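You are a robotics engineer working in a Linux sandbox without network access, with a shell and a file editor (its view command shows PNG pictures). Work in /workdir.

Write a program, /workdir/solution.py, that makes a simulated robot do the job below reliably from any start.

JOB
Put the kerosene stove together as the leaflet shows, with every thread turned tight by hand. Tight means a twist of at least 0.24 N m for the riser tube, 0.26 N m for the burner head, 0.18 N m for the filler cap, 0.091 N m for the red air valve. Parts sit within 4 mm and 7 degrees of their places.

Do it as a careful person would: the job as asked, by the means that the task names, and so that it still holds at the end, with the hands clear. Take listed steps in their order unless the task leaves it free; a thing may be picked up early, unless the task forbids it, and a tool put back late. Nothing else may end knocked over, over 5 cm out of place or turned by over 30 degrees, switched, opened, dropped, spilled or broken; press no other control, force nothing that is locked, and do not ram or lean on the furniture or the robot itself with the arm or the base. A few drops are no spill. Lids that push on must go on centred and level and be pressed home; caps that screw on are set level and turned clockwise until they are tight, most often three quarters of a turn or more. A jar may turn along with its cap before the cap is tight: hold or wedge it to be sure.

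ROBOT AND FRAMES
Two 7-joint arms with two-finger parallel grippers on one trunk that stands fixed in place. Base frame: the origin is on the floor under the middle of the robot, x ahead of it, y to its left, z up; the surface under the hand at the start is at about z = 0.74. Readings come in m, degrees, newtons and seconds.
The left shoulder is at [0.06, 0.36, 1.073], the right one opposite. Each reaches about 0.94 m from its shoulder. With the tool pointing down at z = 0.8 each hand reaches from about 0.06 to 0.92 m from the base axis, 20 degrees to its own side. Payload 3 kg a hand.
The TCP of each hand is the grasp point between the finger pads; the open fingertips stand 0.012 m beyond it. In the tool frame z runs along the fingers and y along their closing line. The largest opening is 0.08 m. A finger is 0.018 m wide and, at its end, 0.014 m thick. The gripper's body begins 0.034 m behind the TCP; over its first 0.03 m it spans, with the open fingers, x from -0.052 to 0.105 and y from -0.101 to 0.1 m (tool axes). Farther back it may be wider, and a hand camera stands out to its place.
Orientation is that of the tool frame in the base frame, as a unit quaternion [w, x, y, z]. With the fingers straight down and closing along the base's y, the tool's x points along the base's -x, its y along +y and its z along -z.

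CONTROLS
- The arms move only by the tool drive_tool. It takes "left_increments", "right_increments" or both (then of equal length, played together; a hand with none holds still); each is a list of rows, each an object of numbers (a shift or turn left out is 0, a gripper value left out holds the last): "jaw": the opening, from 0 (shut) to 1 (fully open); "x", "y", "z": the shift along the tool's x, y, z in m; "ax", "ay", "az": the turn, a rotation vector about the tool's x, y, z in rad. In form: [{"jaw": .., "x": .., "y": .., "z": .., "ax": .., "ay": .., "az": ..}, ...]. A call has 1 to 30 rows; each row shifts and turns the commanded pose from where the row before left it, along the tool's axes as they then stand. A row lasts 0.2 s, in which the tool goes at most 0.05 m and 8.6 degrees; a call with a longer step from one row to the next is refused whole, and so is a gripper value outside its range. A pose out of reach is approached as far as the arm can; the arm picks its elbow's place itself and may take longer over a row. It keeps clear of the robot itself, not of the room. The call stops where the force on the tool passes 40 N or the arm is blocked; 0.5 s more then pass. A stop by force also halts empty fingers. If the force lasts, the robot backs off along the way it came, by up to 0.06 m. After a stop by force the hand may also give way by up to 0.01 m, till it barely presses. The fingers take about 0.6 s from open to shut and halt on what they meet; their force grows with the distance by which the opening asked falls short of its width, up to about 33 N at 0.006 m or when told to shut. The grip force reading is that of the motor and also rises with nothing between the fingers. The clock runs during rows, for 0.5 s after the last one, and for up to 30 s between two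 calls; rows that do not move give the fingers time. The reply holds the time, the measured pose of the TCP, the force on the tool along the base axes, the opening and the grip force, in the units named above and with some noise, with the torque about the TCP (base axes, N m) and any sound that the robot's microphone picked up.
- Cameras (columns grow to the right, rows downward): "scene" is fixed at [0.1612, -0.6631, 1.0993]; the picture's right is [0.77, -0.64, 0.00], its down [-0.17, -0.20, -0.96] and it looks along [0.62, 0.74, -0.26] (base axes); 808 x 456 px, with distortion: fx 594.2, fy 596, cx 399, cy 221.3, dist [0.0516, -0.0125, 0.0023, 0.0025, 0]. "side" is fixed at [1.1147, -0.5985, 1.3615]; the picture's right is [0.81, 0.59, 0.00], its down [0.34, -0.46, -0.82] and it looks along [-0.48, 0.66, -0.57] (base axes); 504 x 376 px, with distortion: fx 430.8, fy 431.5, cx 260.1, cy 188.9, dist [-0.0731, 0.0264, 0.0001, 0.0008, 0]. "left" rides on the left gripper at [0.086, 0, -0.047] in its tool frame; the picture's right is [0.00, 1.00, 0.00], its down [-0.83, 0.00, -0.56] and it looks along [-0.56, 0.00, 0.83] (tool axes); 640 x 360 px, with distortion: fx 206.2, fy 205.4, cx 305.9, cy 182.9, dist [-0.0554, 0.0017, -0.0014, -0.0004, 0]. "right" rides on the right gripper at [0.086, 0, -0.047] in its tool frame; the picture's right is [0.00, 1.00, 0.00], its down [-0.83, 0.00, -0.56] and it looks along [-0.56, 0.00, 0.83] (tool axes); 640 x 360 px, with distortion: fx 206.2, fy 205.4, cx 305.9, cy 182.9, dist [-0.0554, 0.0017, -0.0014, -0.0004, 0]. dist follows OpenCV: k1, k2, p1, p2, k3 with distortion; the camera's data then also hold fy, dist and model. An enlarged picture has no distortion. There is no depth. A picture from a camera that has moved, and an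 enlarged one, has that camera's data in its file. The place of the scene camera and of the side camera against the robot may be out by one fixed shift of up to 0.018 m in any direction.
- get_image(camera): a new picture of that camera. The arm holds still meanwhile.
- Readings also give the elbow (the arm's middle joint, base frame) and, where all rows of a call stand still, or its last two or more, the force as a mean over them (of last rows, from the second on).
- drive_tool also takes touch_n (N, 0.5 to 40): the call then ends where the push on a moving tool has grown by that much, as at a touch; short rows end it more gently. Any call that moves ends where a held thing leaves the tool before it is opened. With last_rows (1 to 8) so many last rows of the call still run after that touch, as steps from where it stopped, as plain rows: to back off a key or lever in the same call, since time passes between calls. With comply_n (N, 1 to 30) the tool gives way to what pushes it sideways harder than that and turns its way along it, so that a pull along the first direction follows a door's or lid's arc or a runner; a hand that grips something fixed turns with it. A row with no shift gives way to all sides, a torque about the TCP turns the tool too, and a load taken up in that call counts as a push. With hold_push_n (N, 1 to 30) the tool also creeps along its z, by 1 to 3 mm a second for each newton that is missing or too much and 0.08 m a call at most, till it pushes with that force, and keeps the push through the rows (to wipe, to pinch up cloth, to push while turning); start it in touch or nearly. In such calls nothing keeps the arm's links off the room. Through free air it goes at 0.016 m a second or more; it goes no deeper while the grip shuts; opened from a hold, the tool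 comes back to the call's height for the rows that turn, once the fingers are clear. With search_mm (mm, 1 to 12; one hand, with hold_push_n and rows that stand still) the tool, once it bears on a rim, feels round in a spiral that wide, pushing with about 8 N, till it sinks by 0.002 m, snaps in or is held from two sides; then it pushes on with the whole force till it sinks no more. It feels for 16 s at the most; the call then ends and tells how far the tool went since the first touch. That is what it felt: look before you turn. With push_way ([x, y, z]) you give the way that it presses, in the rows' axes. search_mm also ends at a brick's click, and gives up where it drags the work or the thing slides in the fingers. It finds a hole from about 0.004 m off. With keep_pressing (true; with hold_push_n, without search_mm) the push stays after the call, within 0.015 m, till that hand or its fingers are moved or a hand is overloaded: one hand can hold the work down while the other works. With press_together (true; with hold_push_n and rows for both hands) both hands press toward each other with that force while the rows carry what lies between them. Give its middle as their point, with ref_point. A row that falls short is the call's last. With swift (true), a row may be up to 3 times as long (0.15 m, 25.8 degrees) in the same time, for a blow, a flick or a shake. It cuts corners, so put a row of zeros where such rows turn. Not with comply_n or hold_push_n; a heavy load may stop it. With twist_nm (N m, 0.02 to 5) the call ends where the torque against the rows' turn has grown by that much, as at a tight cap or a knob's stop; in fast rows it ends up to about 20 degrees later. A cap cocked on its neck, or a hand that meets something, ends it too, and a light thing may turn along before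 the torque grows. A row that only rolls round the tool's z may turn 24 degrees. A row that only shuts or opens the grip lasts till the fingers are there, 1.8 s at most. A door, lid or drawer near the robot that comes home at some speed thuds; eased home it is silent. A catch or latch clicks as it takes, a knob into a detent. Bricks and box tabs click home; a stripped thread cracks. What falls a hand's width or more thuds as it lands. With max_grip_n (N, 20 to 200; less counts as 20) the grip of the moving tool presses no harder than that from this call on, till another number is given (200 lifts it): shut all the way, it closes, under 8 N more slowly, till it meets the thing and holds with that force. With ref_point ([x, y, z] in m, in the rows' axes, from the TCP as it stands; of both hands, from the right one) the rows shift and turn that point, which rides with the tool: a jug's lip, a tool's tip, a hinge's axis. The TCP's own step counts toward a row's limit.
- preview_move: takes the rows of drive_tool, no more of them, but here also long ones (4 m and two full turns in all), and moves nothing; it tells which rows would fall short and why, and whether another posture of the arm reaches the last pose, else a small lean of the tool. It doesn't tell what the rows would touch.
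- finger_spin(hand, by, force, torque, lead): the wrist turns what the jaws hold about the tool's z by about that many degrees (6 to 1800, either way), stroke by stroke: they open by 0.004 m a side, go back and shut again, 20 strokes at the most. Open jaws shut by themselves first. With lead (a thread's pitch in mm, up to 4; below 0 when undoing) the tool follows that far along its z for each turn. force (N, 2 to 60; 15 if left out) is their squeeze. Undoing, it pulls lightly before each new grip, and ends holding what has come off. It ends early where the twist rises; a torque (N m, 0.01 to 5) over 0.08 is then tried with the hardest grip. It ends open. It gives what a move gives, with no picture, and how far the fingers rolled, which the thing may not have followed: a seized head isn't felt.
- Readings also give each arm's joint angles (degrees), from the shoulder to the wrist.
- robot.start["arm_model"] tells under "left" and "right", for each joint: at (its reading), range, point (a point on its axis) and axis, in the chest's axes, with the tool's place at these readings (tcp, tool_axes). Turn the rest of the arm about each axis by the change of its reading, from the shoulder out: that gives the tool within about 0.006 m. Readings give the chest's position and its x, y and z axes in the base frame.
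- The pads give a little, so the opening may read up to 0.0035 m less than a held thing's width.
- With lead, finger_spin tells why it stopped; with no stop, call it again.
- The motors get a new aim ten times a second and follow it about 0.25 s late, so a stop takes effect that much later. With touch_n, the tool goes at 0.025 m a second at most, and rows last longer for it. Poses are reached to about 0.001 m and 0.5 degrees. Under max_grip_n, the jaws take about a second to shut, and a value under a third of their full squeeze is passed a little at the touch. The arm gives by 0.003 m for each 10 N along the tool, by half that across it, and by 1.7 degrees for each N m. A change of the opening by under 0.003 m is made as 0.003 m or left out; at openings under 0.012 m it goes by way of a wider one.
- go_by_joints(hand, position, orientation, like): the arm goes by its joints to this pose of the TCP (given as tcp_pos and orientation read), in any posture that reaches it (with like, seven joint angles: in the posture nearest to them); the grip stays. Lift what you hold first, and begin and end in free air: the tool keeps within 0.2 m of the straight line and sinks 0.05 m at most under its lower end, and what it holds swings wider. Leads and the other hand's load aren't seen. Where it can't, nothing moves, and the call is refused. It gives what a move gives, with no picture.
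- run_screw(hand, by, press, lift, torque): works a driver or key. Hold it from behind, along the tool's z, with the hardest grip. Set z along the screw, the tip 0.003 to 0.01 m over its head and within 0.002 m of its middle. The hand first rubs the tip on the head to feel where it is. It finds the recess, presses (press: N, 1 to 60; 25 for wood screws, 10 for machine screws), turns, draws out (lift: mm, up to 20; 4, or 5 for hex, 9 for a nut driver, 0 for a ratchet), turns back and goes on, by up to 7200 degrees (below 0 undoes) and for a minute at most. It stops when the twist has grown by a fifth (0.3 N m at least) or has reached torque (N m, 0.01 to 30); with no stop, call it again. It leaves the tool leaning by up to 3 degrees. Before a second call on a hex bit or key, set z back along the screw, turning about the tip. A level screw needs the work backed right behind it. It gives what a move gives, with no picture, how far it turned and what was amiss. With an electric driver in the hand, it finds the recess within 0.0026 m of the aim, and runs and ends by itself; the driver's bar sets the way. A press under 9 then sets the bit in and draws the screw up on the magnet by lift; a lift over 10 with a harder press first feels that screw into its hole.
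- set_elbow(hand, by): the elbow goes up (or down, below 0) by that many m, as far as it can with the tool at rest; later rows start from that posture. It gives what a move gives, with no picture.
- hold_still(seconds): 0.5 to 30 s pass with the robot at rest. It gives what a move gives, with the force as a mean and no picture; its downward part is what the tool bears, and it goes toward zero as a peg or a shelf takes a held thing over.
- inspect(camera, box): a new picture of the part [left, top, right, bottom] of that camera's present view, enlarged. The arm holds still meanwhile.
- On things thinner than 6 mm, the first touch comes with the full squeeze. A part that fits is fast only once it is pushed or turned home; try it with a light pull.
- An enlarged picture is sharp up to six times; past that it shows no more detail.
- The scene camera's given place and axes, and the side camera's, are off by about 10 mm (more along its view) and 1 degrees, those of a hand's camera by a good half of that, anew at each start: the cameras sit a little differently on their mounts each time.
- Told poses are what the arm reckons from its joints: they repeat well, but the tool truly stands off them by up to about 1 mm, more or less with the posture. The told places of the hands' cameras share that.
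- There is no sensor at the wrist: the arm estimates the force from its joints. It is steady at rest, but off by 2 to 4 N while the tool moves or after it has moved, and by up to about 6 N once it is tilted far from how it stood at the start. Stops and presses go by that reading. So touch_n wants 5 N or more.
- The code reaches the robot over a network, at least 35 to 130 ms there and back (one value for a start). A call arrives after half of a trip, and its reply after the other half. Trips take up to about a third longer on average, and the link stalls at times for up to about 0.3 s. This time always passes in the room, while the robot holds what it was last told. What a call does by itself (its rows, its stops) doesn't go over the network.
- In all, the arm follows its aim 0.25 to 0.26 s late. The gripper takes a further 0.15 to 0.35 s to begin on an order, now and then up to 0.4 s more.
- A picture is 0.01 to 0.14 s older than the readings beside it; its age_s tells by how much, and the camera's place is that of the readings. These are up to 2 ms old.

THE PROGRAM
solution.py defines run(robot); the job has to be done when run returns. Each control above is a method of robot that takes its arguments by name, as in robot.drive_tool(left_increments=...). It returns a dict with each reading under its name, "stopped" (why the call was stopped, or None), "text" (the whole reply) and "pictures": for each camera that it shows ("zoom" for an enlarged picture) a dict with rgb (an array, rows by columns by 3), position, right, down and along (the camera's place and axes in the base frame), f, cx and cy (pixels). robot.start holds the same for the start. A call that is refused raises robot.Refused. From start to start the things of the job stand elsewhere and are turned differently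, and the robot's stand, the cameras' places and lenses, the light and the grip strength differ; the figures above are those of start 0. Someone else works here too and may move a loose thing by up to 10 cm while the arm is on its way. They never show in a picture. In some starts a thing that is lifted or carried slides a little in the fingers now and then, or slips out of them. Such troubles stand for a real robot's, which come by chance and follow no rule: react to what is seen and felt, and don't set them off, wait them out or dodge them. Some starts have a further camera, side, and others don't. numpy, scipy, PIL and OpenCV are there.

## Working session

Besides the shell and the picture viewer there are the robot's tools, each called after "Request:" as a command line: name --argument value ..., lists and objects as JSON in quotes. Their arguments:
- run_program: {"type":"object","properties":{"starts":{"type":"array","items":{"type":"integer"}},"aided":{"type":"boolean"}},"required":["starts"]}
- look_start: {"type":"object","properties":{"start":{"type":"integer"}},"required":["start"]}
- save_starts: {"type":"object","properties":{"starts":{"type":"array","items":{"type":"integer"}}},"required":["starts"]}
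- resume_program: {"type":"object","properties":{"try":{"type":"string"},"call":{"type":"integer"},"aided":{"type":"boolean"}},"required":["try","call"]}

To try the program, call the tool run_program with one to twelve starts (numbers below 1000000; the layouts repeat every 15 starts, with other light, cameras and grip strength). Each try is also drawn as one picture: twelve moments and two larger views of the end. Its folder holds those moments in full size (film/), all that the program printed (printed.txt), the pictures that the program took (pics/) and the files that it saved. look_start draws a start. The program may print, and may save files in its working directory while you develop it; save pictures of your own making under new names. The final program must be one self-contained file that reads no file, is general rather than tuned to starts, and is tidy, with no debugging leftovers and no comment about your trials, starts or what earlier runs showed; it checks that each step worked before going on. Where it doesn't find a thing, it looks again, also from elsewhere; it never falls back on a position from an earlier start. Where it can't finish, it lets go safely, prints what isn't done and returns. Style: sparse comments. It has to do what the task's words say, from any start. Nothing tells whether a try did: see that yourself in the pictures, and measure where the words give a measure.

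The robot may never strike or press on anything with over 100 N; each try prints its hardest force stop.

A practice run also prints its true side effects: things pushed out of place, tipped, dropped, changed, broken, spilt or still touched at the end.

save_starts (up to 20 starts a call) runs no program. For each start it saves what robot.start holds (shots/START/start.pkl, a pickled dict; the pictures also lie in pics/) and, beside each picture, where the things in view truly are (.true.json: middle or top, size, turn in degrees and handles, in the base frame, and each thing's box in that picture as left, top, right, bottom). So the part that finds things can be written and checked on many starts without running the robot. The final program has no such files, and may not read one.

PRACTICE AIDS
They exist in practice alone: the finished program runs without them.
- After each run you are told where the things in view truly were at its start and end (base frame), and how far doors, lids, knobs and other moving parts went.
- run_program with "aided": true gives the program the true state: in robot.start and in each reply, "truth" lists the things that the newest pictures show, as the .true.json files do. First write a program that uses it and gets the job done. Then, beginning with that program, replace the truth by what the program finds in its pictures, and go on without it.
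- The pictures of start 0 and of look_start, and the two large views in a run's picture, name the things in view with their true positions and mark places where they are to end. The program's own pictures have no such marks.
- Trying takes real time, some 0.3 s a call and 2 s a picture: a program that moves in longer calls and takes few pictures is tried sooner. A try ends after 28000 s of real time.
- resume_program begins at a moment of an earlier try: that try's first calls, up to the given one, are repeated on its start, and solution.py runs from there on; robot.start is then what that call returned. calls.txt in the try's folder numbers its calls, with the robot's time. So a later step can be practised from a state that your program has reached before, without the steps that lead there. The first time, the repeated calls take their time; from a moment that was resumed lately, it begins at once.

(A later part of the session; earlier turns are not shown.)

```bash
cd /workdir && cat src/j_order.py
```

```text
# ---------------------------------------------------------------- making room

# seat: the part's pose on the tank; depth: how far it goes on or in; travel: how much of that a thread takes;
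# twist: the torque that the thread has to stand: more than counts as tight, less than turns the tank along
Step = collections.namedtuple('Step', 'part seat depth travel twist', defaults=[0.0, 0.0])
NOWHERE = np.zeros((0, 3))


def leaflet_steps(w):
    return [
        Step(w.strainer, NECK @ lift(-14 * MM), 14 * MM),
        Step(w.filler_cap, NECK @ lift(-11.2 * MM), 20 * MM, 4.6 * MM, 0.26),
        Step(w.valve, NECK @ lift(12.8 * MM), 8 * MM, 2.8 * MM, 0.2),
        Step(w.plunger, PUMP @ lift(-32 * MM), 32 * MM),
        Step(w.riser, BOSS, 11 * MM, 4.9 * MM, 0.28),
        Step(w.cup, BOSS @ lift(26.2 * MM), 15 * MM),
        Step(w.burner, BOSS @ lift(29.1 * MM), 12 * MM, 3.8 * MM, 0.3),
        Step(w.inner_cap, BOSS @ lift(79.1 * MM), 10 * MM),
        Step(w.outer_cap, BOSS @ lift(73.1 * MM), 21 * MM),
        Step(w.guard, BOSS @ lift(62.1 * MM), 38 * MM),
        *(Step(leg, socket @ lift(-28 * MM), 28 * MM) for leg, socket in zip(w.legs, SOCKETS)),
        Step(w.ring, lift(201.5 * MM), 9 * MM),
    ]


def levelled(T):
    return pose([*T[:2, 3], TABLE]) @ spin(heading(T[:3, 0]))


class Workshop(Cell):
    """Brings parts within reach, and moves aside what is in the hand's way."""

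    def __init__(self, robot):
        super().__init__(robot)
        self.steps = {step.part: step for step in leaflet_steps(self.world)}
        self.block_home = None
        self.fetched = collections.Counter()  # how often each part was to be fetched from behind the tank

    def seat(self, step):
        if self.world.tank.T is None:
            raise Mishap('the tank has moved')
        return self.world.tank.T @ step.seat

    def seat_site(self, step, relief):
        seat = self.seat(step) @ lift(step.travel)
        return Site([seat @ spin(a) for a in TURNS[::8 if step.part is self.world.ring else 1]], relief, seat[:3, 2], lean=95 * DEG)

    def foreseen(self, part, *skip):
        """The relief as it will be when the part's turn comes."""
        earlier = list(itertools.takewhile(lambda t: t is not part, self.steps))
        stove = [apply(self.seat(self.steps[t]), t.model.cloud) for t in earlier]
        return Relief(np.concatenate([self.world.cloud(part, *earlier, *skip), *stove]))

    def pick(self, part, relief, goal=None, aside=np.zeros(3)):
        return cheapest(transfers(self.arms.values(), part, Site(spun(part, aside), relief), goal))

    def shut_in(self, part, *ignored):
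        """Whether the stove will keep the hands from the part, should either stand a little off its measured place."""
        relief = self.foreseen(part, *ignored)
        asides = [np.zeros(3)] if part.base else [bearing(a * DEG) * 0.012 for a in (0, 120, 240)]
        return not all(self.pick(part, relief, aside=aside) for aside in asides)

    def spots(self, thing, room, count=12):
        """Free places on the table, the handiest first."""
        world, radius = self.world, thing.model.radius
        cloud = np.r_[world.cloud(thing), room[room[:, 2] < TABLE + 2 * radius + 0.03], self.block_way()]
        points = grid([0.2, 0.6, 0], 0.015) + [0.72, 0, TABLE]
        gap, tall_gap = (cKDTree(c[:, :2]).query(points[:, :2])[0] for c in (cloud, cloud[cloud[:, 2] > TABLE + 0.05]))
        inset = world.inset(points) - radius
        far = np.sort([np.maximum(norm(points[:, :2] - a.chain.shoulder[:2]) - 0.73, 0) for a in self.arms.values()], 0)
        cost = (3 * np.maximum(0.05 + radius - gap, 0) + 1.5 * np.maximum(0.14 - tall_gap, 0) + 3 * np.maximum(0.05 - inset, 0)
                + 3 * far[0] + 0.25 * np.minimum(far[1], 0.15) + 0.15 * norm(points - thing.middle))
        cost[(gap < radius + 0.012) | (inset < 0.015)] = np.inf
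        for _ in range(count):
            if np.isfinite(cost.min()):
                yield points[cost.argmin()]
                cost[norm(points - points[cost.argmin()]) < 0.06] = np.inf

    def relay(self, part, room=NOWHERE):
        """Puts the part elsewhere on the table, as well placed for its step as can be."""
        arms, now, later = self.arms.values(), Relief(self.world.cloud(part)), self.foreseen(part)
        source, seat = Site(spun(part), now), self.seat_site(self.steps[part], later)
        options = []
        for spot, rest in itertools.product(self.spots(part, room), part.rests):
            tipping = part.model.tipping if rest[2, 2] > 0.99 else 45 * DEG
            if rest[2, 2] < min(part.T[2, 2], 0) - 0.3 or tipping < 5 * DEG:
                continue
            onward = np.array([t.cost for t in transfers(arms, part, Site(resting(part, rest, spot), later), seat)])
            alike = len(onward) if rest[2, 2] > 0.99 and not part.model.folds else 2
            onward = np.minimum(onward.reshape(-1, alike).min(1).repeat(alike), 12 - 2 * rest[2, 2])
            tilts = [t for t in np.array([0, 10, -10, 20, -20]) * DEG
                     if not t or abs(t) < tipping / 2 and abs(rest[2, 2] - part.T[2, 2]) > 0.2]
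            goal = Site([T for t in tilts for T in resting(part, rest, spot, t)], now,
                        costs=np.concatenate([onward + 3 * abs(t) for t in tilts]))
            options.append(cheapest(transfers(arms, part, source, goal)))
            if sum(bool(o) and o.cost < 9 for o in options) >= 3:
                break
        transfer = cheapest(options)
        if not transfer:
            raise Cornered(f'there is no place to put the {part.name}')
        self.pick_up(part, transfer)
        self.set_down(transfer.goal, transfer.place)

    def put_away(self):
        """Lays what the hand holds on the table."""
        part, grasp = self.held, self.grasp._replace(G=inv(self.grip))
        relief, spots = Relief(self.world.cloud(part)), list(self.spots(part, NOWHERE, 6))
        for drop, tilt in itertools.product(np.array([0, 5, 15, 30]) * MM, np.array([0, 10, -10, 20, -20, 35, -35]) * DEG):
            rests = [r for r in part.rests if r[2, 2] < 0.99 or part.model.tipping > max(2 * abs(tilt), 5 * DEG)]
            poses = [T for spot in spots for rest in rests for T in resting(part, rest, spot + EZ * drop, tilt)]
            if poses:
                costs, q = Site(poses, relief, costs=np.array([1 - T[2, 2] for T in poses])).rate(self.arm, [grasp])
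                if np.isfinite(costs.min()):
                    return self.set_down(poses[costs.argmin()], q[0, costs.argmin()])
        raise Mishap(f'there is no place to put the {part.name}')

    def make_way(self, part, room=NOWHERE, depth=0, plan=None):
        """Moves aside whatever keeps the hands from the part, and keeps it out of `room` too.
        `plan`: finds the transfer to make way for, given the obstacles; by default the part's being taken."""
        world, plan = self.world, plan or (lambda cloud: self.pick(part, Relief(cloud)))
        if plan(world.cloud(part)):
            return
        small = sorted((t for t in world.known(part) if t in self.steps and not t.base), key=lambda t: -norm(t.middle - part.middle))
        big = [world.block] + [world.tank] * (not world.guard.fitted and (world.handle is world.burner or not world.cup.fitted))
        blockers = [t for t in big + small if t in world.known(part, part.base) and norm(t.middle - part.middle) < 0.45]
        pick = lambda ignored: plan(world.cloud(part, *world.group(*ignored)))
        transfer = depth < 2 and pick(blockers)
        if not transfer:
            raise Cornered(f'the {part.name} cannot be reached')
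        for thing in list(blockers):
            harder = pick([t for t in blockers if t is not thing])
            if harder:
                transfer = harder
                blockers.remove(thing)
        dbg('make way', part.name, [t.name for t in blockers])  #D
        room = np.r_[room, room_for(transfer)]
        for thing in reversed(blockers):
            if thing in big:
                self.shift(thing, room, part)
            else:
                self.make_way(thing, room, depth + 1)
                self.relay(thing, room)

    def plan_push(self, part):
        """How shut fingers best push the part into the open; the source and the goal are the tool's poses."""
        world, model, cloud = self.world, part.model, self.world.cloud(part)
        relief, whole = Relief(cloud), Relief(world.cloud())
        tree, tall = cKDTree(cloud), cKDTree(cloud[cloud[:, 2] > TABLE + 0.05, :2])
        outline, pushes = cKDTree(apply(part.T, model.cloud) * [1, 1, 0]), []
        for point, way in itertools.product(underside(outline.data), map(bearing, TURNS)):
            if outline.query(point - 0.02 * way)[0] > 0.015:
                poses = pushed(part, point, 0.06 * way)
                end = apply(poses[-1], sparse(model))
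                if world.inset(end).min() > 0.02 and not scrapes(tree, poses, model):
                    far = min(norm(end[:, :2] - a.chain.shoulder[:2]).mean() for a in self.arms.values())
                    pushes.append((2 * max(far - 0.75, 0) - np.minimum(tall.query(end[:, :2])[0], 0.13).mean(), point, way))
        hands = np.array([pose(R=aimed(a, pitch * DEG)) for a in TURNS for pitch in (0, -25, 25, 45, 60)])
        hands = shifted(hands, (MM - part.sunk - over_table(hands, 0))[:, None] * EZ - hands[:, :3, 2] * [8 * MM, 8 * MM, 0])
        for _, point, way in sorted(pushes, key=lambda p: p[0]):
            tools = shifted(hands, point - 0.026 * way)
            for ahead, heights in ((0, whole), (0.025, relief), (0.05, relief), (0.075, relief)):
                tools = tools[heights.hand_gap(shifted(tools, ahead * way), 0) > 0] if len(tools) else tools
            options = []
            for arm in self.arms.values() if len(tools) else ():
                costs, q = Site(tools, whole, costs=1 + tools[:, 2, 2]).rate(arm, [FIST])
                ends = shifted(tools, 0.075 * way)
                costs = np.where(arm.chain.follow(ends, q[0], 8)[1], costs[0], np.inf)
                options += [Transfer(*option) for option in zip(costs, [arm] * len(ends), [FIST] * len(ends), tools, ends, q[0])]
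            if cheapest(options):
                return cheapest(options)
        return None

    def push(self, plan):
        dbg('nudge', plan.arm.side, plan.source[:3, 3] / MM, plan.goal[:3, 3] / MM, round(np.arccos(-plan.source[2, 2]) / DEG))  #D
        arm, back = plan.arm, backing(plan.source)
        self.use(arm)
        arm.jaw(0)
        self.reach(shifted(plan.source, back * STAND_OFF), plan.pick)
        if not arm.move(plan.source, 5 * MM, touch_n=7):
            arm.move(plan.goal, 4 * MM, touch_n=8)
            arm.move(shifted(arm.T, 0.15 * (plan.source - arm.T)[:3, 3]), 4 * MM)
        arm.move(shifted(arm.T, back * STAND_OFF), 0.01)

    def sweeps(self, part, cloud):
        """The ways to sweep the part nearer, as transfers of a leg; of the one in the hand, if there is one."""
        relief, whole, tree = Relief(cloud), Relief(np.r_[cloud, apply(part.T, part.model.cloud)]), cKDTree(cloud)
        far = lambda point: max(min(norm(point[:2] - a.chain.shoulder[:2]) for a in self.arms.values()), 0.8)
        ways, merits, out = [], [], []
        for way in strokes_past(part):
            gain = far(part.middle) - far(apply(way[-1] @ inv(way[0]), part.middle))
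            if gain > 0.02 and relief.gaps(way, LEG.cloud, [0]).min() > 0 and not scrapes(tree, way @ inv(way[0]) @ part.T, part.model):
                ways.append(way)
                merits.append(50 * gain + 25 * (part.middle - way[0, :3, 3]) @ way[0, :3, 2])
        if not ways:
            return []
        sites = [Site([way[k] for way in ways], heights) for k, heights in ((0, whole), (4, relief), (8, relief))]
        some = [self.grasp._replace(G=inv(self.grip))] if self.held else [
            g for g in shortlist(self.world.legs[0], sites[0]) if not g.kind[0] and 25 * DEG < g.pitch < 55 * DEG]
        for arm in [self.arm] if self.held else self.arms.values():
            costs, q = map(np.array, zip(*(site.rate(arm, some) for site in sites)))
            costs = np.where(np.abs(np.diff(q, axis=0)).max((0, 3)) < 60 * DEG, costs.max(0), np.inf) - merits
            out += [Transfer(costs[g, k] + some[g].cost, arm, some[g], ways[k][0], ways[k][-1], q[0, g, k], q[-1, g, k])
                    for g, k in np.argwhere(np.isfinite(costs))]
        return out

    def pick_rake(self, leg, sweeps):
        """The cheapest way to take the leg for one of the sweeps."""
        site, options = Site(spun(leg), Relief(self.world.cloud(leg))), []
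        for sweep in sweeps:
            (costs,), (q,) = site.rate(sweep.arm, [sweep.grasp])
            k = costs.argmin()
            options.append(Transfer(sweep.cost + costs[k], sweep.arm, sweep.grasp, site.poses[k], sweep.source, q[k], sweep.pick))
        return cheapest(options)

    def rake(self, part):
        """Draws a part that lies beyond reach nearer with one of the legs."""
        world, patch = self.world, round_patch(0.1) + part.middle
        legs = [leg for leg in world.legs if leg.base is world.block]
        if legs:
            self.make_way(part, patch, plan=lambda cloud: cheapest(self.sweeps(part, cloud)))
            for last in (False, True):
                sweeps = self.sweeps(part, world.cloud(part))
                picks = {leg: self.pick_rake(leg, sweeps) or NO_TRANSFER for leg in legs}
                leg = min(legs, key=lambda leg: picks[leg].cost)
                if picks[leg] is not NO_TRANSFER:
                    return self.sweep(part, leg, picks[leg])
                if sweeps and not last:
                    self.shift(world.block, np.r_[patch, room_for(cheapest(sweeps))], part, toward=cheapest(sweeps).arm)
        raise Mishap(f'the {part.name} cannot be reached')

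    def sweep(self, part, leg, pick):
        """Takes the leg out of the block, sweeps the part nearer with it and stands it in its hole again."""
        arm, world = pick.arm, self.world
        self.pick_up(leg, pick)
        self.measure_grip()
        hole, over_hole = pose([*leg.T[:2, 3], TABLE + SLOTS[0][2, 3]]), arm.q
        plan = cheapest(self.sweeps(part, world.cloud(part, leg)))
        if plan:
            dbg('sweep', part.name, part.middle / MM, arm.side, round(plan.cost, 1), plan.source[:3, 3] / MM, plan.goal[:3, 3] / MM, round(heading(-plan.source[:3, 2]) / DEG), round(heading(-plan.goal[:3, 2]) / DEG))  #D
            self.reach(shifted(plan.source @ inv(self.grip), EZ * 0.04), plan.pick)
            self.measure_grip()
            foot, (start, end) = self.grip[:3, 3], [plan.source, plan.goal] @ inv(self.grip)
            self.move(start, 5 * MM, touch_n=8)
            dbg('rake down', apply(arm.T - start, foot) / MM, arm.read('ft_force'))  #D
            arm.move(end, 4 * MM, about=foot, touch_n=8)
            dbg('swept', apply(arm.T - end, foot) / MM, arm.read('ft_force'))  #D
            part.T = arm.T @ inv(start) @ part.T
            self.move(between(arm.T, start, 10)[1], 4 * MM)
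        self.travel(over_hole)
        self.measure_grip()
        if not self.insert(Step(leg, hole, HOLE_DEPTH), self.onto(hole)):
            self.withdraw(0.04 * EZ)
            raise Mishap(f'{leg.name} does not go back into the block')
        self.let_go(pick.grasp.width, EZ)
        leg.attach(world.block)

    def nudge(self, part):
        """Moves a part that no grasp gets at into the open."""
        self.look_at(apply(part.T, part.model.corners), part)
        self.look_again(part)
        plan = self.plan_push(part)
        try:
            self.push(plan) if plan else self.rake(part)
        finally:
            part.dropped = True
            self.world.forget(part)

    @contextlib.contextmanager
    def nudging(self, part):
        try:
            yield
        except Cornered as mishap:
            print(f'Mishap: {mishap}.')
            self.survey([part])
            self.nudge(part)

    def unfit(self, poses):
        """How far each of the tank's poses is from one in which it stands firm with its threads and sockets in reach."""
        points = np.array([T[:3, 3] for T in (BOSS, NECK, PUMP @ lift(0.03), *SOCKETS)])
        points = points @ poses[:, :3, :3].transpose(0, 2, 1) + poses[:, None, :3, 3]
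        far = np.min([norm(points[..., :2] - a.chain.shoulder[:2]) for a in self.arms.values()], 0)
        beyond = far - [0.775, 0.775, 0.81, 0.85, 0.85, 0.85]
        return np.maximum(beyond.max(1), (0.012 - self.world.inset(points[:, 3:])).max(1))

    def block_way(self):
        """Points on the table that the block passes on its way home."""
        if self.block_home is None or self.world.block.T is None:
            return NOWHERE
        foot = BLOCK.cloud[BLOCK.cloud[:, 2] < MM]
        return underside(np.concatenate([apply(T, foot) for T in between(self.world.block.T, self.block_home, 8)]))

    def shift(self, thing, room=NOWHERE, spare=None, home=None, toward=None):
        """Drags the tank or the block out of `room`, or home. Parts in its way are moved first, except the one to spare.
        `toward`: an arm that is to reach the legs."""
        self.survey([thing, self.world.block])
        world, group, start = self.world, self.world.group(thing), levelled(thing.T)
        around, reach, turns = (start, 0.3, (0, -15, 15, -35, 35)) if home is None else (home, 0.016, (0, -8, 8))
        handle = world.handle if thing is world.tank else None
        turns = turns[:1] if handle else turns  # a turn might undo its thread
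        goals = np.concatenate([shifted([around @ spin(a * DEG)] * len(shifts), shifts)
                                for shifts in [grid([0.7 * reach, reach, 0], min(reach, 0.015))] for a in turns])
        costs = norm((goals - around)[:, :3, 3]) + 0.06 * norm((goals - around)[:, :3, 0])
        if thing is world.tank:
            costs += 0.6 * np.abs(goals[:, 1, 3]) + 1.5 * np.maximum(0.15 - world.inset(goals[:, :3, 3]), 0)
            legs = apply(world.block.T if self.block_home is None else self.block_home, [T[:3, 3] for T in SLOTS])
            costs += 0.3 * (cKDTree(legs[:, :2]).query((goals @ NECK)[:, :2, 3])[0] < PALM_SWEEP + 0.015)
            costs[self.unfit(goals) > -0.01] = np.inf
            room = np.r_[room, self.block_way()]
        else:
            costs += 4 * np.maximum(0.02 - np.min([world.inset(goals @ [x, 0, 0, 1]) for x in (-0.1, 0.1)], 0), 0)
            if toward:
                costs[norm((goals @ SLOTS[0])[:, :2, 3] - toward.chain.shoulder[:2]) > 0.87] = np.inf
        body = np.concatenate([apply(start @ inv(thing.T) @ t.T, t.model.cloud) for t in group])
        shape, tree = Relief(body), cKDTree(body)

        def hits(poses, points, berth):
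            points = np.maximum(points, [-np.inf, -np.inf, TABLE + BERTHS[berth] + MM])
            return shape.gaps(start @ inv(poses), points, [berth])[0] < 0 if len(points) else np.zeros(len(poses), bool)

        def brushes(way):
            return spare is not None and spare not in group and scrapes(tree, start @ inv(way) @ spare.T, spare.model)

        loose = [t for t in world.known(spare) if t in self.steps and not t.base]
        fixed, feet = underside(world.cloud(*group, *loose, spare)), [underside(apply(t.T, t.model.cloud)) for t in loose]
        usable = np.flatnonzero(np.isfinite(costs))
        usable = usable[~hits(goals[usable], np.r_[room, fixed], 4 if home is None else 2)]
        options = []
        for k in usable[costs[usable].argsort()][:900:1 + len(usable) // 900]:
            way = between(start, goals[k], int(norm(apply(goals[k] - start, thing.model.corners)).max() / 0.01) + 1)
            if not hits(way[1:], fixed, 2).any() and not brushes(way):
                met = [t for t, foot in zip(loose, feet) if hits(way[1:], foot, 2).any() or hits(way[-1:], foot, 4).any()]
                options.append((costs[k] + 0.2 * len(met), k, way, met))
        for _, k, way, met in sorted(options, key=lambda o: o[:2])[:120:3]:
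            relief = Relief(world.cloud(*group, *met))
            source = Site([thing.T], Relief(world.cloud(thing, handle, *met)))
            transfer = cheapest(transfers(self.arms.values(), thing, source, Site(way[-1:], relief)))
            if transfer and relief.hand_gap(way @ transfer.grasp.G, transfer.grasp.width + 2 * MM).min() > -MM:
                break
        else:
            raise Cornered(f'the {thing.name} cannot be moved aside')
        dbg('shift', thing.name, start[:2, 3] / MM, way[-1][:2, 3] / MM, round(heading((inv(start) @ way[-1])[:3, 0]) / DEG), [t.name for t in met])  #D
        swept = underside(np.concatenate([apply(T, thing.model.cloud) for T in way]))
        for part in met:
            self.make_way(part, np.r_[room, swept], 1)
            self.relay(part, np.r_[room, swept])
        if thing is world.block and self.block_home is None:
            self.block_home = start
        self.drag(thing, transfer)

    def return_block(self):
        block = self.world.block
        if self.block_home is not None:
            self.survey([block])
            astray = inv(self.block_home) @ block.T
            if norm(astray[:2, 3]) > 0.035 or abs(heading(astray[:3, 0])) > 20 * DEG:
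                self.shift(block, home=self.block_home)

    def study_tank(self):
        tank = self.world.tank
        self.survey([tank])
        self.look_at(apply(tank.T, [T[:3, 3] for T in (NECK, PUMP, BOSS)]), tank)
        self.look_again(tank)
        T, edges = best_third(self.portrait(tank), TANK, tank.T, [2 * MM] * 3 + [0.02] * 3, self.world.solids(tank))
        dbg('study', round(edges, 2), round(heading((inv(tank.T) @ T)[:3, 0]) / DEG), T[:3, 3] / MM, round(np.arccos(T[2, 2]) / DEG, 1))  #D
        tank.T = T

    def prepare(self):
        """While the tank is still bare: stands it within reach, and fetches the parts that the stove would shut in."""
        world = self.world
        self.study_tank()
        for _ in range(14):
            self.survey([world.tank])
            loose = [t for t in world.known() if t in self.steps]
            part = next((t for t in loose if self.fetched[t] < 3 and self.shut_in(t, world.block, *loose)), None)
            if self.unfit(world.tank.T[None])[0] > 0 or not world.tank.T[2, 2] > np.cos(2.5 * DEG):
                self.shift(world.tank)
            elif part:
                self.fetched[part] += 1
                with self.nudging(part):
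                    self.make_way(part)
                    self.relay(part)
                self.return_block()
            else:
                return
```

```bash
cd /workdir && cat src/k_job.py; cat src/b_models.py
```

```text
# ---------------------------------------------------------------- the job

PROUD = 2.8 * MM  # a part that stands higher than this is put on anew


class Job(Workshop):
    def __init__(self, robot):
        super().__init__(robot)
        self.finished = set()

    def fetch(self, step):
        """Takes the part so that it can go straight to its seat."""
        part, world = step.part, self.world
        for _ in range(6):
            self.survey([part, world.tank])
            relief, seat = Relief(world.cloud(part)), self.seat(step)
            transfer = self.pick(part, relief, self.seat_site(step, relief))
            if transfer and norm(part.T[:3, 3] - seat[:3, 3]) < step.depth + 5 * MM and part.T[:3, 2] @ seat[:3, 2] > 0.95:
                self.take(part, transfer)
                self.withdraw(seat[:3, 2] * 0.04)
                return transfer
            if transfer:
                self.pick_up(part, transfer)
                return transfer
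            with self.nudging(part):
                if self.pick(part, relief):
                    self.relay(part)
                else:
                    self.make_way(part)
        raise Mishap(f'the {part.name} cannot be brought to its seat')

    def find_tank(self, step, dragged=False):
        """Measures the tank from close by. `dragged`: it may have turned along with the step's part."""
        world, part, tank = self.world, step.part, self.world.tank
        points = apply(self.seat(step), [EZ * step.depth, EZ * 0])
        views = [self.picture(points, max(norm(part.model.corners[:, :2]).max(), 0.016) + 4 * MM), self.glance()]
        if norm(self.seat(step)[:3, 3] - points[1]) > 5 * MM:
            raise Mishap('the tank has moved')
        stove, others = world.stove(part), world.solids(*set(world.group(tank)) - {part})
        reach, slack = [4 * MM, 4 * MM, 0], [4 * MM, 4 * MM, 1 * MM, 0.004, 0.004, 0.05]
        T, edges = locate(views, stove, [levelled(tank.T)], reach, slack, others)
        if dragged:
            swung = [turned(T, -EZ * a, points[1]) for a in np.arange(3, 46, 3) * DEG]
            other, other_edges = locate(views[1:], stove, swung, reach, slack, others)
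            dbg('dragged?', round(other_edges, 2), round(refine(views[1:], stove, T, slack, others)[1], 2), rotvec(other[:3, :3] @ T[:3, :3].T)[2] / DEG)  #D
            if other_edges > refine(views[1:], stove, T, slack, others)[1] + 0.02:
                T, edges = refine(views, stove, other, slack, others)
        dbg('tank', round(edges, 2), (T - tank.T)[:3, 3] / MM, rotvec(T[:3, :3] @ tank.T[:3, :3].T) / DEG, T[:3, 3] / MM, view=(views[0], [(stove, T)], others))  #D
        if edges < 0.22:
            world.forget(tank)
            raise Mishap('the tank has moved')
        tank.T = T

    def hover(self, step, goal, near):
        self.reach(goal @ lift(step.depth + 0.03) @ inv(self.grip), near)

    def aim(self, step):
        """Measures the grip and the tank. Returns the tool's pose with the held part on its seat."""
        part, grip = step.part, self.grip
        self.measure_grip()
        if norm(apply(self.grip - grip, part.model.centre)) > 6 * MM or angle_between(self.grip[:3, 2], grip[:3, 2]) > 8 * DEG:
            site = self.seat_site(step, Relief(self.world.cloud(part)))
            costs, q = site.rate(self.arm, [self.grasp._replace(G=inv(self.grip))])
            if np.isinf(costs.min()):
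                raise Slip(f'the {part.name} has slid too far in the fingers')
            self.hover(step, site.poses[costs.argmin()], q[0, costs.argmin()])
            self.measure_grip()
        self.find_tank(step)
        return self.onto(self.seat(step) @ lift(step.travel))

    def inspect_fit(self, step):
        """Measures the part on its seat. Returns its pose in the seat's frame, or None if it is not to be seen there."""
        part, seat = step.part, self.seat(step)
        part.base, part.local = self.world.tank, step.seat @ lift(step.travel / 2)
        view, others = self.portrait(part, 8 * MM), self.world.solids(part)
        guesses = [part.T @ spin(a) for a in (TURNS[:12] if part is self.world.valve else [0])]
        fit = lambda aside: locate([view], part.model, guesses, [aside, aside, 9 * MM],
                                   [0.5 * MM, 0.5 * MM, 5 * MM, 0.02, 0.02, 0.1], others, seat[:3, :3])
        T, edges = fit(0)
        if edges < 0.33:
            T, edges = max((T, edges + 0.03), fit(3 * MM), key=lambda f: f[1])
        local, colours = inv(seat) @ T, colour_fit(view, part.model, T, others)[1]
        dbg('fitted', part.name, round(edges, 2), round(colours, 2), local[:3, 3] / MM, round(angle_between(seat[:3, 2], T[:3, 2]) / DEG, 1), view=(view, [(part.model, T)], others))  #D
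        part.local = step.seat @ lift(local[2, 3]) @ spin(heading(local[:3, 0]))
        return local if edges > 0.28 and colours > 0.2 else None

    def check_fit(self, step):
        local = self.inspect_fit(step)
        if local is None or local[2, 3] > step.travel + PROUD:
            raise Mishap(f'the {step.part.name} is not to be seen down on its seat')
        return local

    def review(self, step):
        """Looks from a fresh side whether the part is on its seat."""
        part, world = step.part, self.world
        self.survey([world.tank])
        self.look_at(apply(self.seat(step), part.model.corners), part)
        self.find_tank(step)
        local = self.inspect_fit(step)
        if local is None:
            part.dropped = True
            world.forget(part)
        elif local[2, 3] > step.travel + PROUD:
            part.attach(None)

    def place(self, step):
        part = step.part
        transfer = self.fetch(step)
        self.hover(step, transfer.goal, transfer.place)
        for attempt in range(3):
            goal = self.aim(step)
            axis = (goal @ self.grip)[:3, 2]
            if self.insert(step, goal, attempt > 0):
                break
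            self.withdraw(axis * (step.depth + 0.03 - (self.arm.T - goal)[:3, 3] @ axis))
        else:
            raise Mishap(f'the {part.name} does not go onto its seat')
        self.let_go(transfer.grasp.width, axis)
        part.attach(self.world.tank)

    def plan_strokes(self, step):
        """The arm, grasp, posture and first pose for turning a part, and the angle of a stroke."""
        part, valve = step.part, step.part is self.world.valve
        site = Site([spun_like(self.seat(step), part.T) @ spin(a) for a in TURNS], Relief(self.world.cloud(part)))
        some = [g for g in part.grasps if g.kind == (0, 0, 0)][:10]
        for count in (12,) if valve else (12, 9, 6, 4, 2):
            options = []
            for arm in self.arms.values():
                for grasp, cost, q in zip(some, *site.rate(arm, some)):
                    jumps = np.where(np.abs(q - np.roll(q, 1, 0)).max(1) > 40 * DEG, np.inf, 0)
                    worst = np.max([cost] + [np.roll(cost, k + 1) + np.roll(jumps, k) for k in range(count)], 0)
                    k = worst[::12].argmin() * 12 if valve else worst.argmin()
                    options.append(Transfer(worst[k] + grasp.cost + 0.3 * (arm is not self.arm), arm, grasp, site.poses[k], pick=q[k]))
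            if cheapest(options):
                return cheapest(options), count * 15 * DEG
        raise Cornered(f'there is no room to turn the {part.name}')

    def twist(self, axis, angle, rate, **options):
        """Turns the hand clockwise about a point. Returns how far it went, and whether the twist stopped it."""
        arm, start = self.arm, self.arm.T
        about, count = apply(inv(start), axis), int(angle / rate) + 1
        step = turned(start, -EZ * angle / count, axis)
        stopped = arm.drive(rows_to(start, step, 0.01, np.pi, about) * count, **options)
        went = wrap(heading(start[:3, 0]) - heading(arm.T[:3, 0]) - angle / 2) + angle / 2
        dbg('twist', round(went / DEG), round((arm.T - start)[2, 3] / MM, 1), arm.read('ft_force'), arm.read('wrist_torque')[2], round(arm.opening / MM, 1), stopped and stopped[:70])  #D
        if stopped and 'torque' not in stopped:
            raise Mishap(f'the arm was stopped: {stopped}')
        return went, bool(stopped)

    def turn_home(self, step, axis, stroke):
        """One stroke with the part in the grip. True once the part stands against the full twist time after time."""
        arm, stalls, stopped = self.arm, 0, False
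        while stalls < 3 and stroke > (0 if stopped else 10 * DEG):
            if stopped:
                arm.jaw(arm.opening + 4 * MM)
                arm.jaw(0)
                went, stopped = self.twist(axis, 12 * DEG, 1.5 * DEG, twist_nm=step.twist)
                stalls = stalls + 1 if stopped and went < 5 * DEG else 0
            else:
                went, stopped = self.twist(axis, stroke, 6 * DEG, twist_nm=step.twist, hold_push_n=6)
            stroke -= max(went, DEG)
        if stalls == 3 and step.part is not self.world.valve:
            self.twist(axis, 10 * DEG, 1.5 * DEG, hold_push_n=6)  # as hard as the pads hold
        return stalls == 3

    def tighten(self, step):
        part, valve = step.part, step.part is self.world.valve
        try:
            plan, stroke = self.plan_strokes(step)
        except Cornered:
            self.shift(self.world.block, round_patch(PALM_SWEEP) + apply(self.seat(step), 0.02 * EZ))
            plan, stroke = self.plan_strokes(step)
        arm, grasp = plan.arm, plan.grasp
        dbg('tighten', part.name, arm.side, round(plan.cost, 2), round(stroke / DEG), grasp.G[:3, 3] / MM)  #D
        self.use(arm)
        self.reach(shifted(plan.source @ grasp.G, EZ * 0.045), plan.pick)
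        wide, yaw = ajar(0.028 if valve else grasp.width), heading(plan.source[:3, 0])
        stalled, at_seat = False, 0.0
        arm.jaw(wide)
        try:
            for k in range(int(8 * 2 * np.pi / stroke)):
                self.find_tank(step, dragged=stalled or at_seat > 0)
                local = self.check_fit(step)
                at_seat += stroke * (local[2, 3] < 1.2 * MM)
                slipping = at_seat > 800 * DEG and not valve  # the pads slip before the twist stops the hand
                if (stalled or slipping) and local[2, 3] < 1.5 * MM:
                    return
                T = self.seat(step) @ local
                start = pose(T[:3, 3]) @ spin(yaw + valve * wrap(heading(T[:3, 0]) - yaw, np.pi))
                if k:
                    arm.settle(start @ grasp.G, 0.5 * MM)
                    arm.jaw(0)
                else:
                    self.close_on(part, grasp, start @ grasp.G)
                stalled = self.turn_home(step, T[:3, 3], stroke)
                arm.jaw(wide)
                back = (heading(start[:3, 0]) - heading((arm.T @ inv(grasp.G))[:3, 0]) + 0.2) % (2 * np.pi) - 0.2
                count = int(abs(back) / (20 * DEG)) + 1
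                self.check(arm.drive([{'z': -4 * MM}] + [{'az': -back / count}] * count))
        finally:
            arm.jaw(wide)
            arm.move(shifted(arm.T, EZ * 0.05), 0.015)
        raise Mishap(f'the {part.name} does not come tight')

    def persist(self, task, *arguments, tries=9):
        """Does the task, and begins it anew after a mishap. False if it never works."""
        bumped = False
        while tries > 0:
            try:
                if bumped:
                    self.survey([], 4)
                if self.held:
                    self.put_away()
                task(*arguments)
                return True
            except Mishap as mishap:
                print(f'Mishap: {mishap}.')
                dbg('MISHAP', mishap)  #D
                tries -= 0.25 if isinstance(mishap, Slip) else 1
                bumped = isinstance(mishap, Bump)
        return False

    def carry_out(self, step):
        part = step.part
        if part.fitted or part.T is None and part in self.unseen:
            self.review(step)
        if not part.fitted:
            self.place(step)
        if step.twist:
            self.tighten(step)
        else:
            self.check_fit(step)
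        part.local = spun_like(step.seat, part.local)
        self.finished.add(part)
        if part in (self.world.riser, self.world.burner):
            self.world.hold_tank_by(part)

    def work(self):
        for arm in self.arms.values():
            self.persist(arm.calibrate, tries=3)
        self.persist(self.survey, self.world.things, 4, tries=2)
        self.persist(self.prepare)
        for step in self.steps.values():
            self.persist(self.return_block, tries=1)
            if not self.persist(self.carry_out, step):
                break
        if not self.persist(self.return_block, tries=3):
            print('The block is not back in its place.')
        self.persist(self.park, tries=3)


def run(robot):
    job = Job(robot)
    job.work()
    undone = [part.name for part in job.steps if part not in job.finished]
    print('Not done: ' + ', '.join(undone) + '.' if undone else 'The stove is put together.')


# ---------------------------------------------------------------- the stove and the hand (mm)

TABLE = 0.74
SOCKETS = [pose(bearing(a * DEG) * 88.2 * MM) @ lift(75.6 * MM) for a in (30, 150, 270)]
NECK = pose(bearing(210 * DEG) * 54.2 * MM) @ lift(100.7 * MM)
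PUMP = spin(330 * DEG) @ pose([83.4 * MM, 0, 111.1 * MM], rot(EY * 40 * DEG))
BOSS = lift(88.8 * MM)


def mouth(outer, inner, depth):
    return [(outer, -0.6), (outer - 0.6, 0), (inner, 0), (inner, -depth), (0, -depth)]


def capped(radius, height, bevel):
    return [(radius, height - bevel), (radius - bevel, height)]


TANK = Model(
    Lathe('brass', [(0, 14), (75, 14), (77.7, 14.7), (79.3, 16.4), (79.9, 19), (79.9, 58.2), (79.2, 60.9), (77.4, 63.2),
                    (74.9, 64.9), (68, 69), (60, 72.8), (45, 76.6), (30, 79.6), (13, 81.3), (0, 81.5)]),
    Lathe('brass', [(0, -10), (14, -10), (14, 0), (4.55, 0), *capped(4.55, 10.9, 0.9), (0, 10.9)], BOSS),
    Lathe('brass', [(0, -35), (11.45, -35), *mouth(11.45, 7.66, 22)], NECK),
    Lathe('brass', [(0, -60), (10.4, -60), *mouth(10.4, 7.25, 38)], PUMP),
    *(Lathe('brass', [(0, -75.6), (9.6, -75.6), (9.6, -71.6), (8.45, -66.6), *mouth(8.45, 4.72, 28)], T) for T in SOCKETS),
    folds=1)
STRAINER = Model(
    Lathe('gauze', [(0, 0), (7.05, 0), (7.05, 14), (0, 14)]),
    Lathe('gauze', [(0, 14), (10.5, 14), (10.5, 23), (7.5, 23), (7.5, 22.9), (0, 22.9)]))
FILLER_CAP = Model(
    Lathe('brass', [(12, 0), (16.35, 0), *capped(16.35, 24, 1.5), (2.35, 24), *capped(2.35, 32, 0.7), (0, 32), (0, 20), (12, 20)]))
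VALVE = Model(
    Lathe('red', [(2.8, 0), (5.8, 0), (5.8, 9), (2.8, 9)]),
    *(Convex('red', [(x, y, z) for y in (-1.75, 1.75) for x, z in ((4, 0.4), (13.8, 8.8), (13.9, 13), (9.1, 15.7), (4, 6.6))],
             spin(a)) for a in (0, np.pi)),
    folds=2)
PLUNGER = Model(
    Lathe('brown', [(0, 0), (5.3, 0), (6.85, 1.5), (6.85, 32), (0, 32)]),
    Lathe('brass', [(0, 32), (12, 32), (12, 40.1), (2.45, 40.1), (2.45, 50), (0, 50)]),
    Lathe('black', [(0, 50), (6.5, 50), (9.45, 52.2), (9.45, 61.8), (7, 65.1), (0, 65.1)]))
RISER = Model(
    Lathe('brass', [(5.1, 0), (12.2, 0), (12.9, 0.7), (12.9, 14.4), (12.3, 14.8), (12.9, 15.2), (12.9, 26.2), (3.9, 26.2),
                    *capped(3.9, 41.2, 1), (0, 41.2), (0, 14), (5.1, 14)]))
SPIRIT_CUP = Model(Lathe('copper', [(4.6, 0), (25.1, 0), (25.1, 12), (22.5, 12), (22.5, 2.9), (4.6, 2.9)]))
BURNER = Model(
    Lathe('brown', [(4.5, 0), (9.3, 0), (9.3, 20), (22, 30), (29.1, 30), (29.1, 33), (23.55, 33), *capped(23.55, 44, 1.5),
                    (15.5, 44), *capped(15.5, 50, 1.5), (0, 50), (0, 14), (4.5, 14)]),
    Lathe('brass', [(0, 50), (6.1, 50), *capped(6.1, 60, 1.2), (0, 60)]))
INNER_CAP = Model(Lathe('steel', [(6.8, 0), (10.5, 0), *capped(10.5, 15.1, 1.5), (0, 15.1), (0, 12), (6.8, 12)]))
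OUTER_CAP = Model(Lathe('black', [(16.3, 0), (19.7, 0), *capped(19.7, 27, 1.55), (0, 27), (0, 24), (16.3, 24)]))
WIND_GUARD = Model(Lathe('blue', [(25.2, 0), (28.7, 0), *capped(28.7, 33.9, 0.6), (25.2, 33.9)]))
LEG = Model(
    Lathe('steel', [(0, 0), (4.6, 0), (4.6, 146), (7.5, 149.8), (7.5, 153), (2.96, 153), (2.96, 158), (0.9, 162), (0, 162)]))
PAN_RING = Model(
    Lathe('black', [(60.1, 0), (78.1, 0), (78.1, 9.6), (60.1, 9.6)]),
    *(Lathe('black', [(4.3, 0), (12.9, 0), (12.9, 9.5), (4.3, 9.5)], pose(T[:3, 3] * [1, 1, 0])) for T in SOCKETS),
    *(block('black', (36.5, 76), (-2.9, 2.9), (2.3, 14.6), spin(a * DEG)) for a in (90, 210, 330)),
    folds=3)
SLOTS = [pose([x * MM, 0, 7 * MM]) for x in (-100, -55, -10)]
HOLE_DEPTH = 19.5 * MM
BLOCK = Model(
    block('wood', (-125, 125), (-30, 30), (0, 26.5)),
    *(Lathe('black', [(0, 26.4), (r, 26.4), (r, 26.6), (0, 26.6)], pose(EX * x * MM)) for x, r in ((35, 7.5), (92, 10.3))),
    folds=1)
LEAFLET = Model(
    Convex('paper', [(x, y, z) for y in (-210, 210) for x, z in ((0, 1.5), (2, 0), (191, 265), (193, 263.5))]),
    Convex('paper', [(x, y, z) for y in (-145, 145) for x, z in ((8, 0), (185, 0), (185, 2), (8, 2))]),
    folds=1)


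def fingers(opening):
    """Both fingers in the tool's frame."""
    sections = ([(8.76, -6.57, 0, 9.41), (8.76, 8.42, 0, 9.41), (7.63, 9.55, 0, 9.41)],
                [(8.79, -6.57, 9.41, 14.44), (8.79, 8.42, 9.41, 14.18), (7.66, 9.55, 9.41, 14.18)],
                [(8.87, -6.57, 7.71, 15.4), (10.69, -27, 19.48, 27.21)])
    return Model(*(Convex('black', [(s * x, y, z) for x, z, *ys in section for y in ys for s in (-1, 1)],
                          pose([0.92 * MM, 0, 0.2 * MM]) @ spin(a) @ pose(EY * opening / 2))
                   for section in sections for a in (0, np.pi)), folds=1)


# boxes round the hand, as x, y and z spans in the tool's frame
PALM = [((-23, 23), (-102, 102), (-60, -34)), ((-32, 32), (-104, 104), (-122, -60)), ((-53, -30), (-22, 22), (-83, -46))]
CAMERA_AND_WRIST = [((72, 107), (-14, 14), (-84, -48)), ((20, 80), (-7, 7), (-104, -64)),
                    ((-27, 27), (-98, 98), (-158, -114)), ((-42, 42), (-42, 42), (-290, -114))]


def hand_boxes(opening):
    half = opening / 2 / MM
    finger = [((-9, 9), (half, half + 15), (-6, 12.5)), ((-10, 10), (half + 6, half + 21), (-17, -6)),
              ((-11, 11), (half + 12, half + 28), (-34, -17))]
    return np.array([*finger, *((x, (-y[1], -y[0]), z) for x, y, z in finger), *PALM, *CAMERA_AND_WRIST]) * MM


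@functools.lru_cache(8)
def hand_in_view(opening):
    """What of the hand hides things from its own camera."""
    return Model(*fingers(opening).solids, *(block('grey', *b) for b in [*hand_boxes(opening)[[2, 5]] / MM, PALM[0]]))
```

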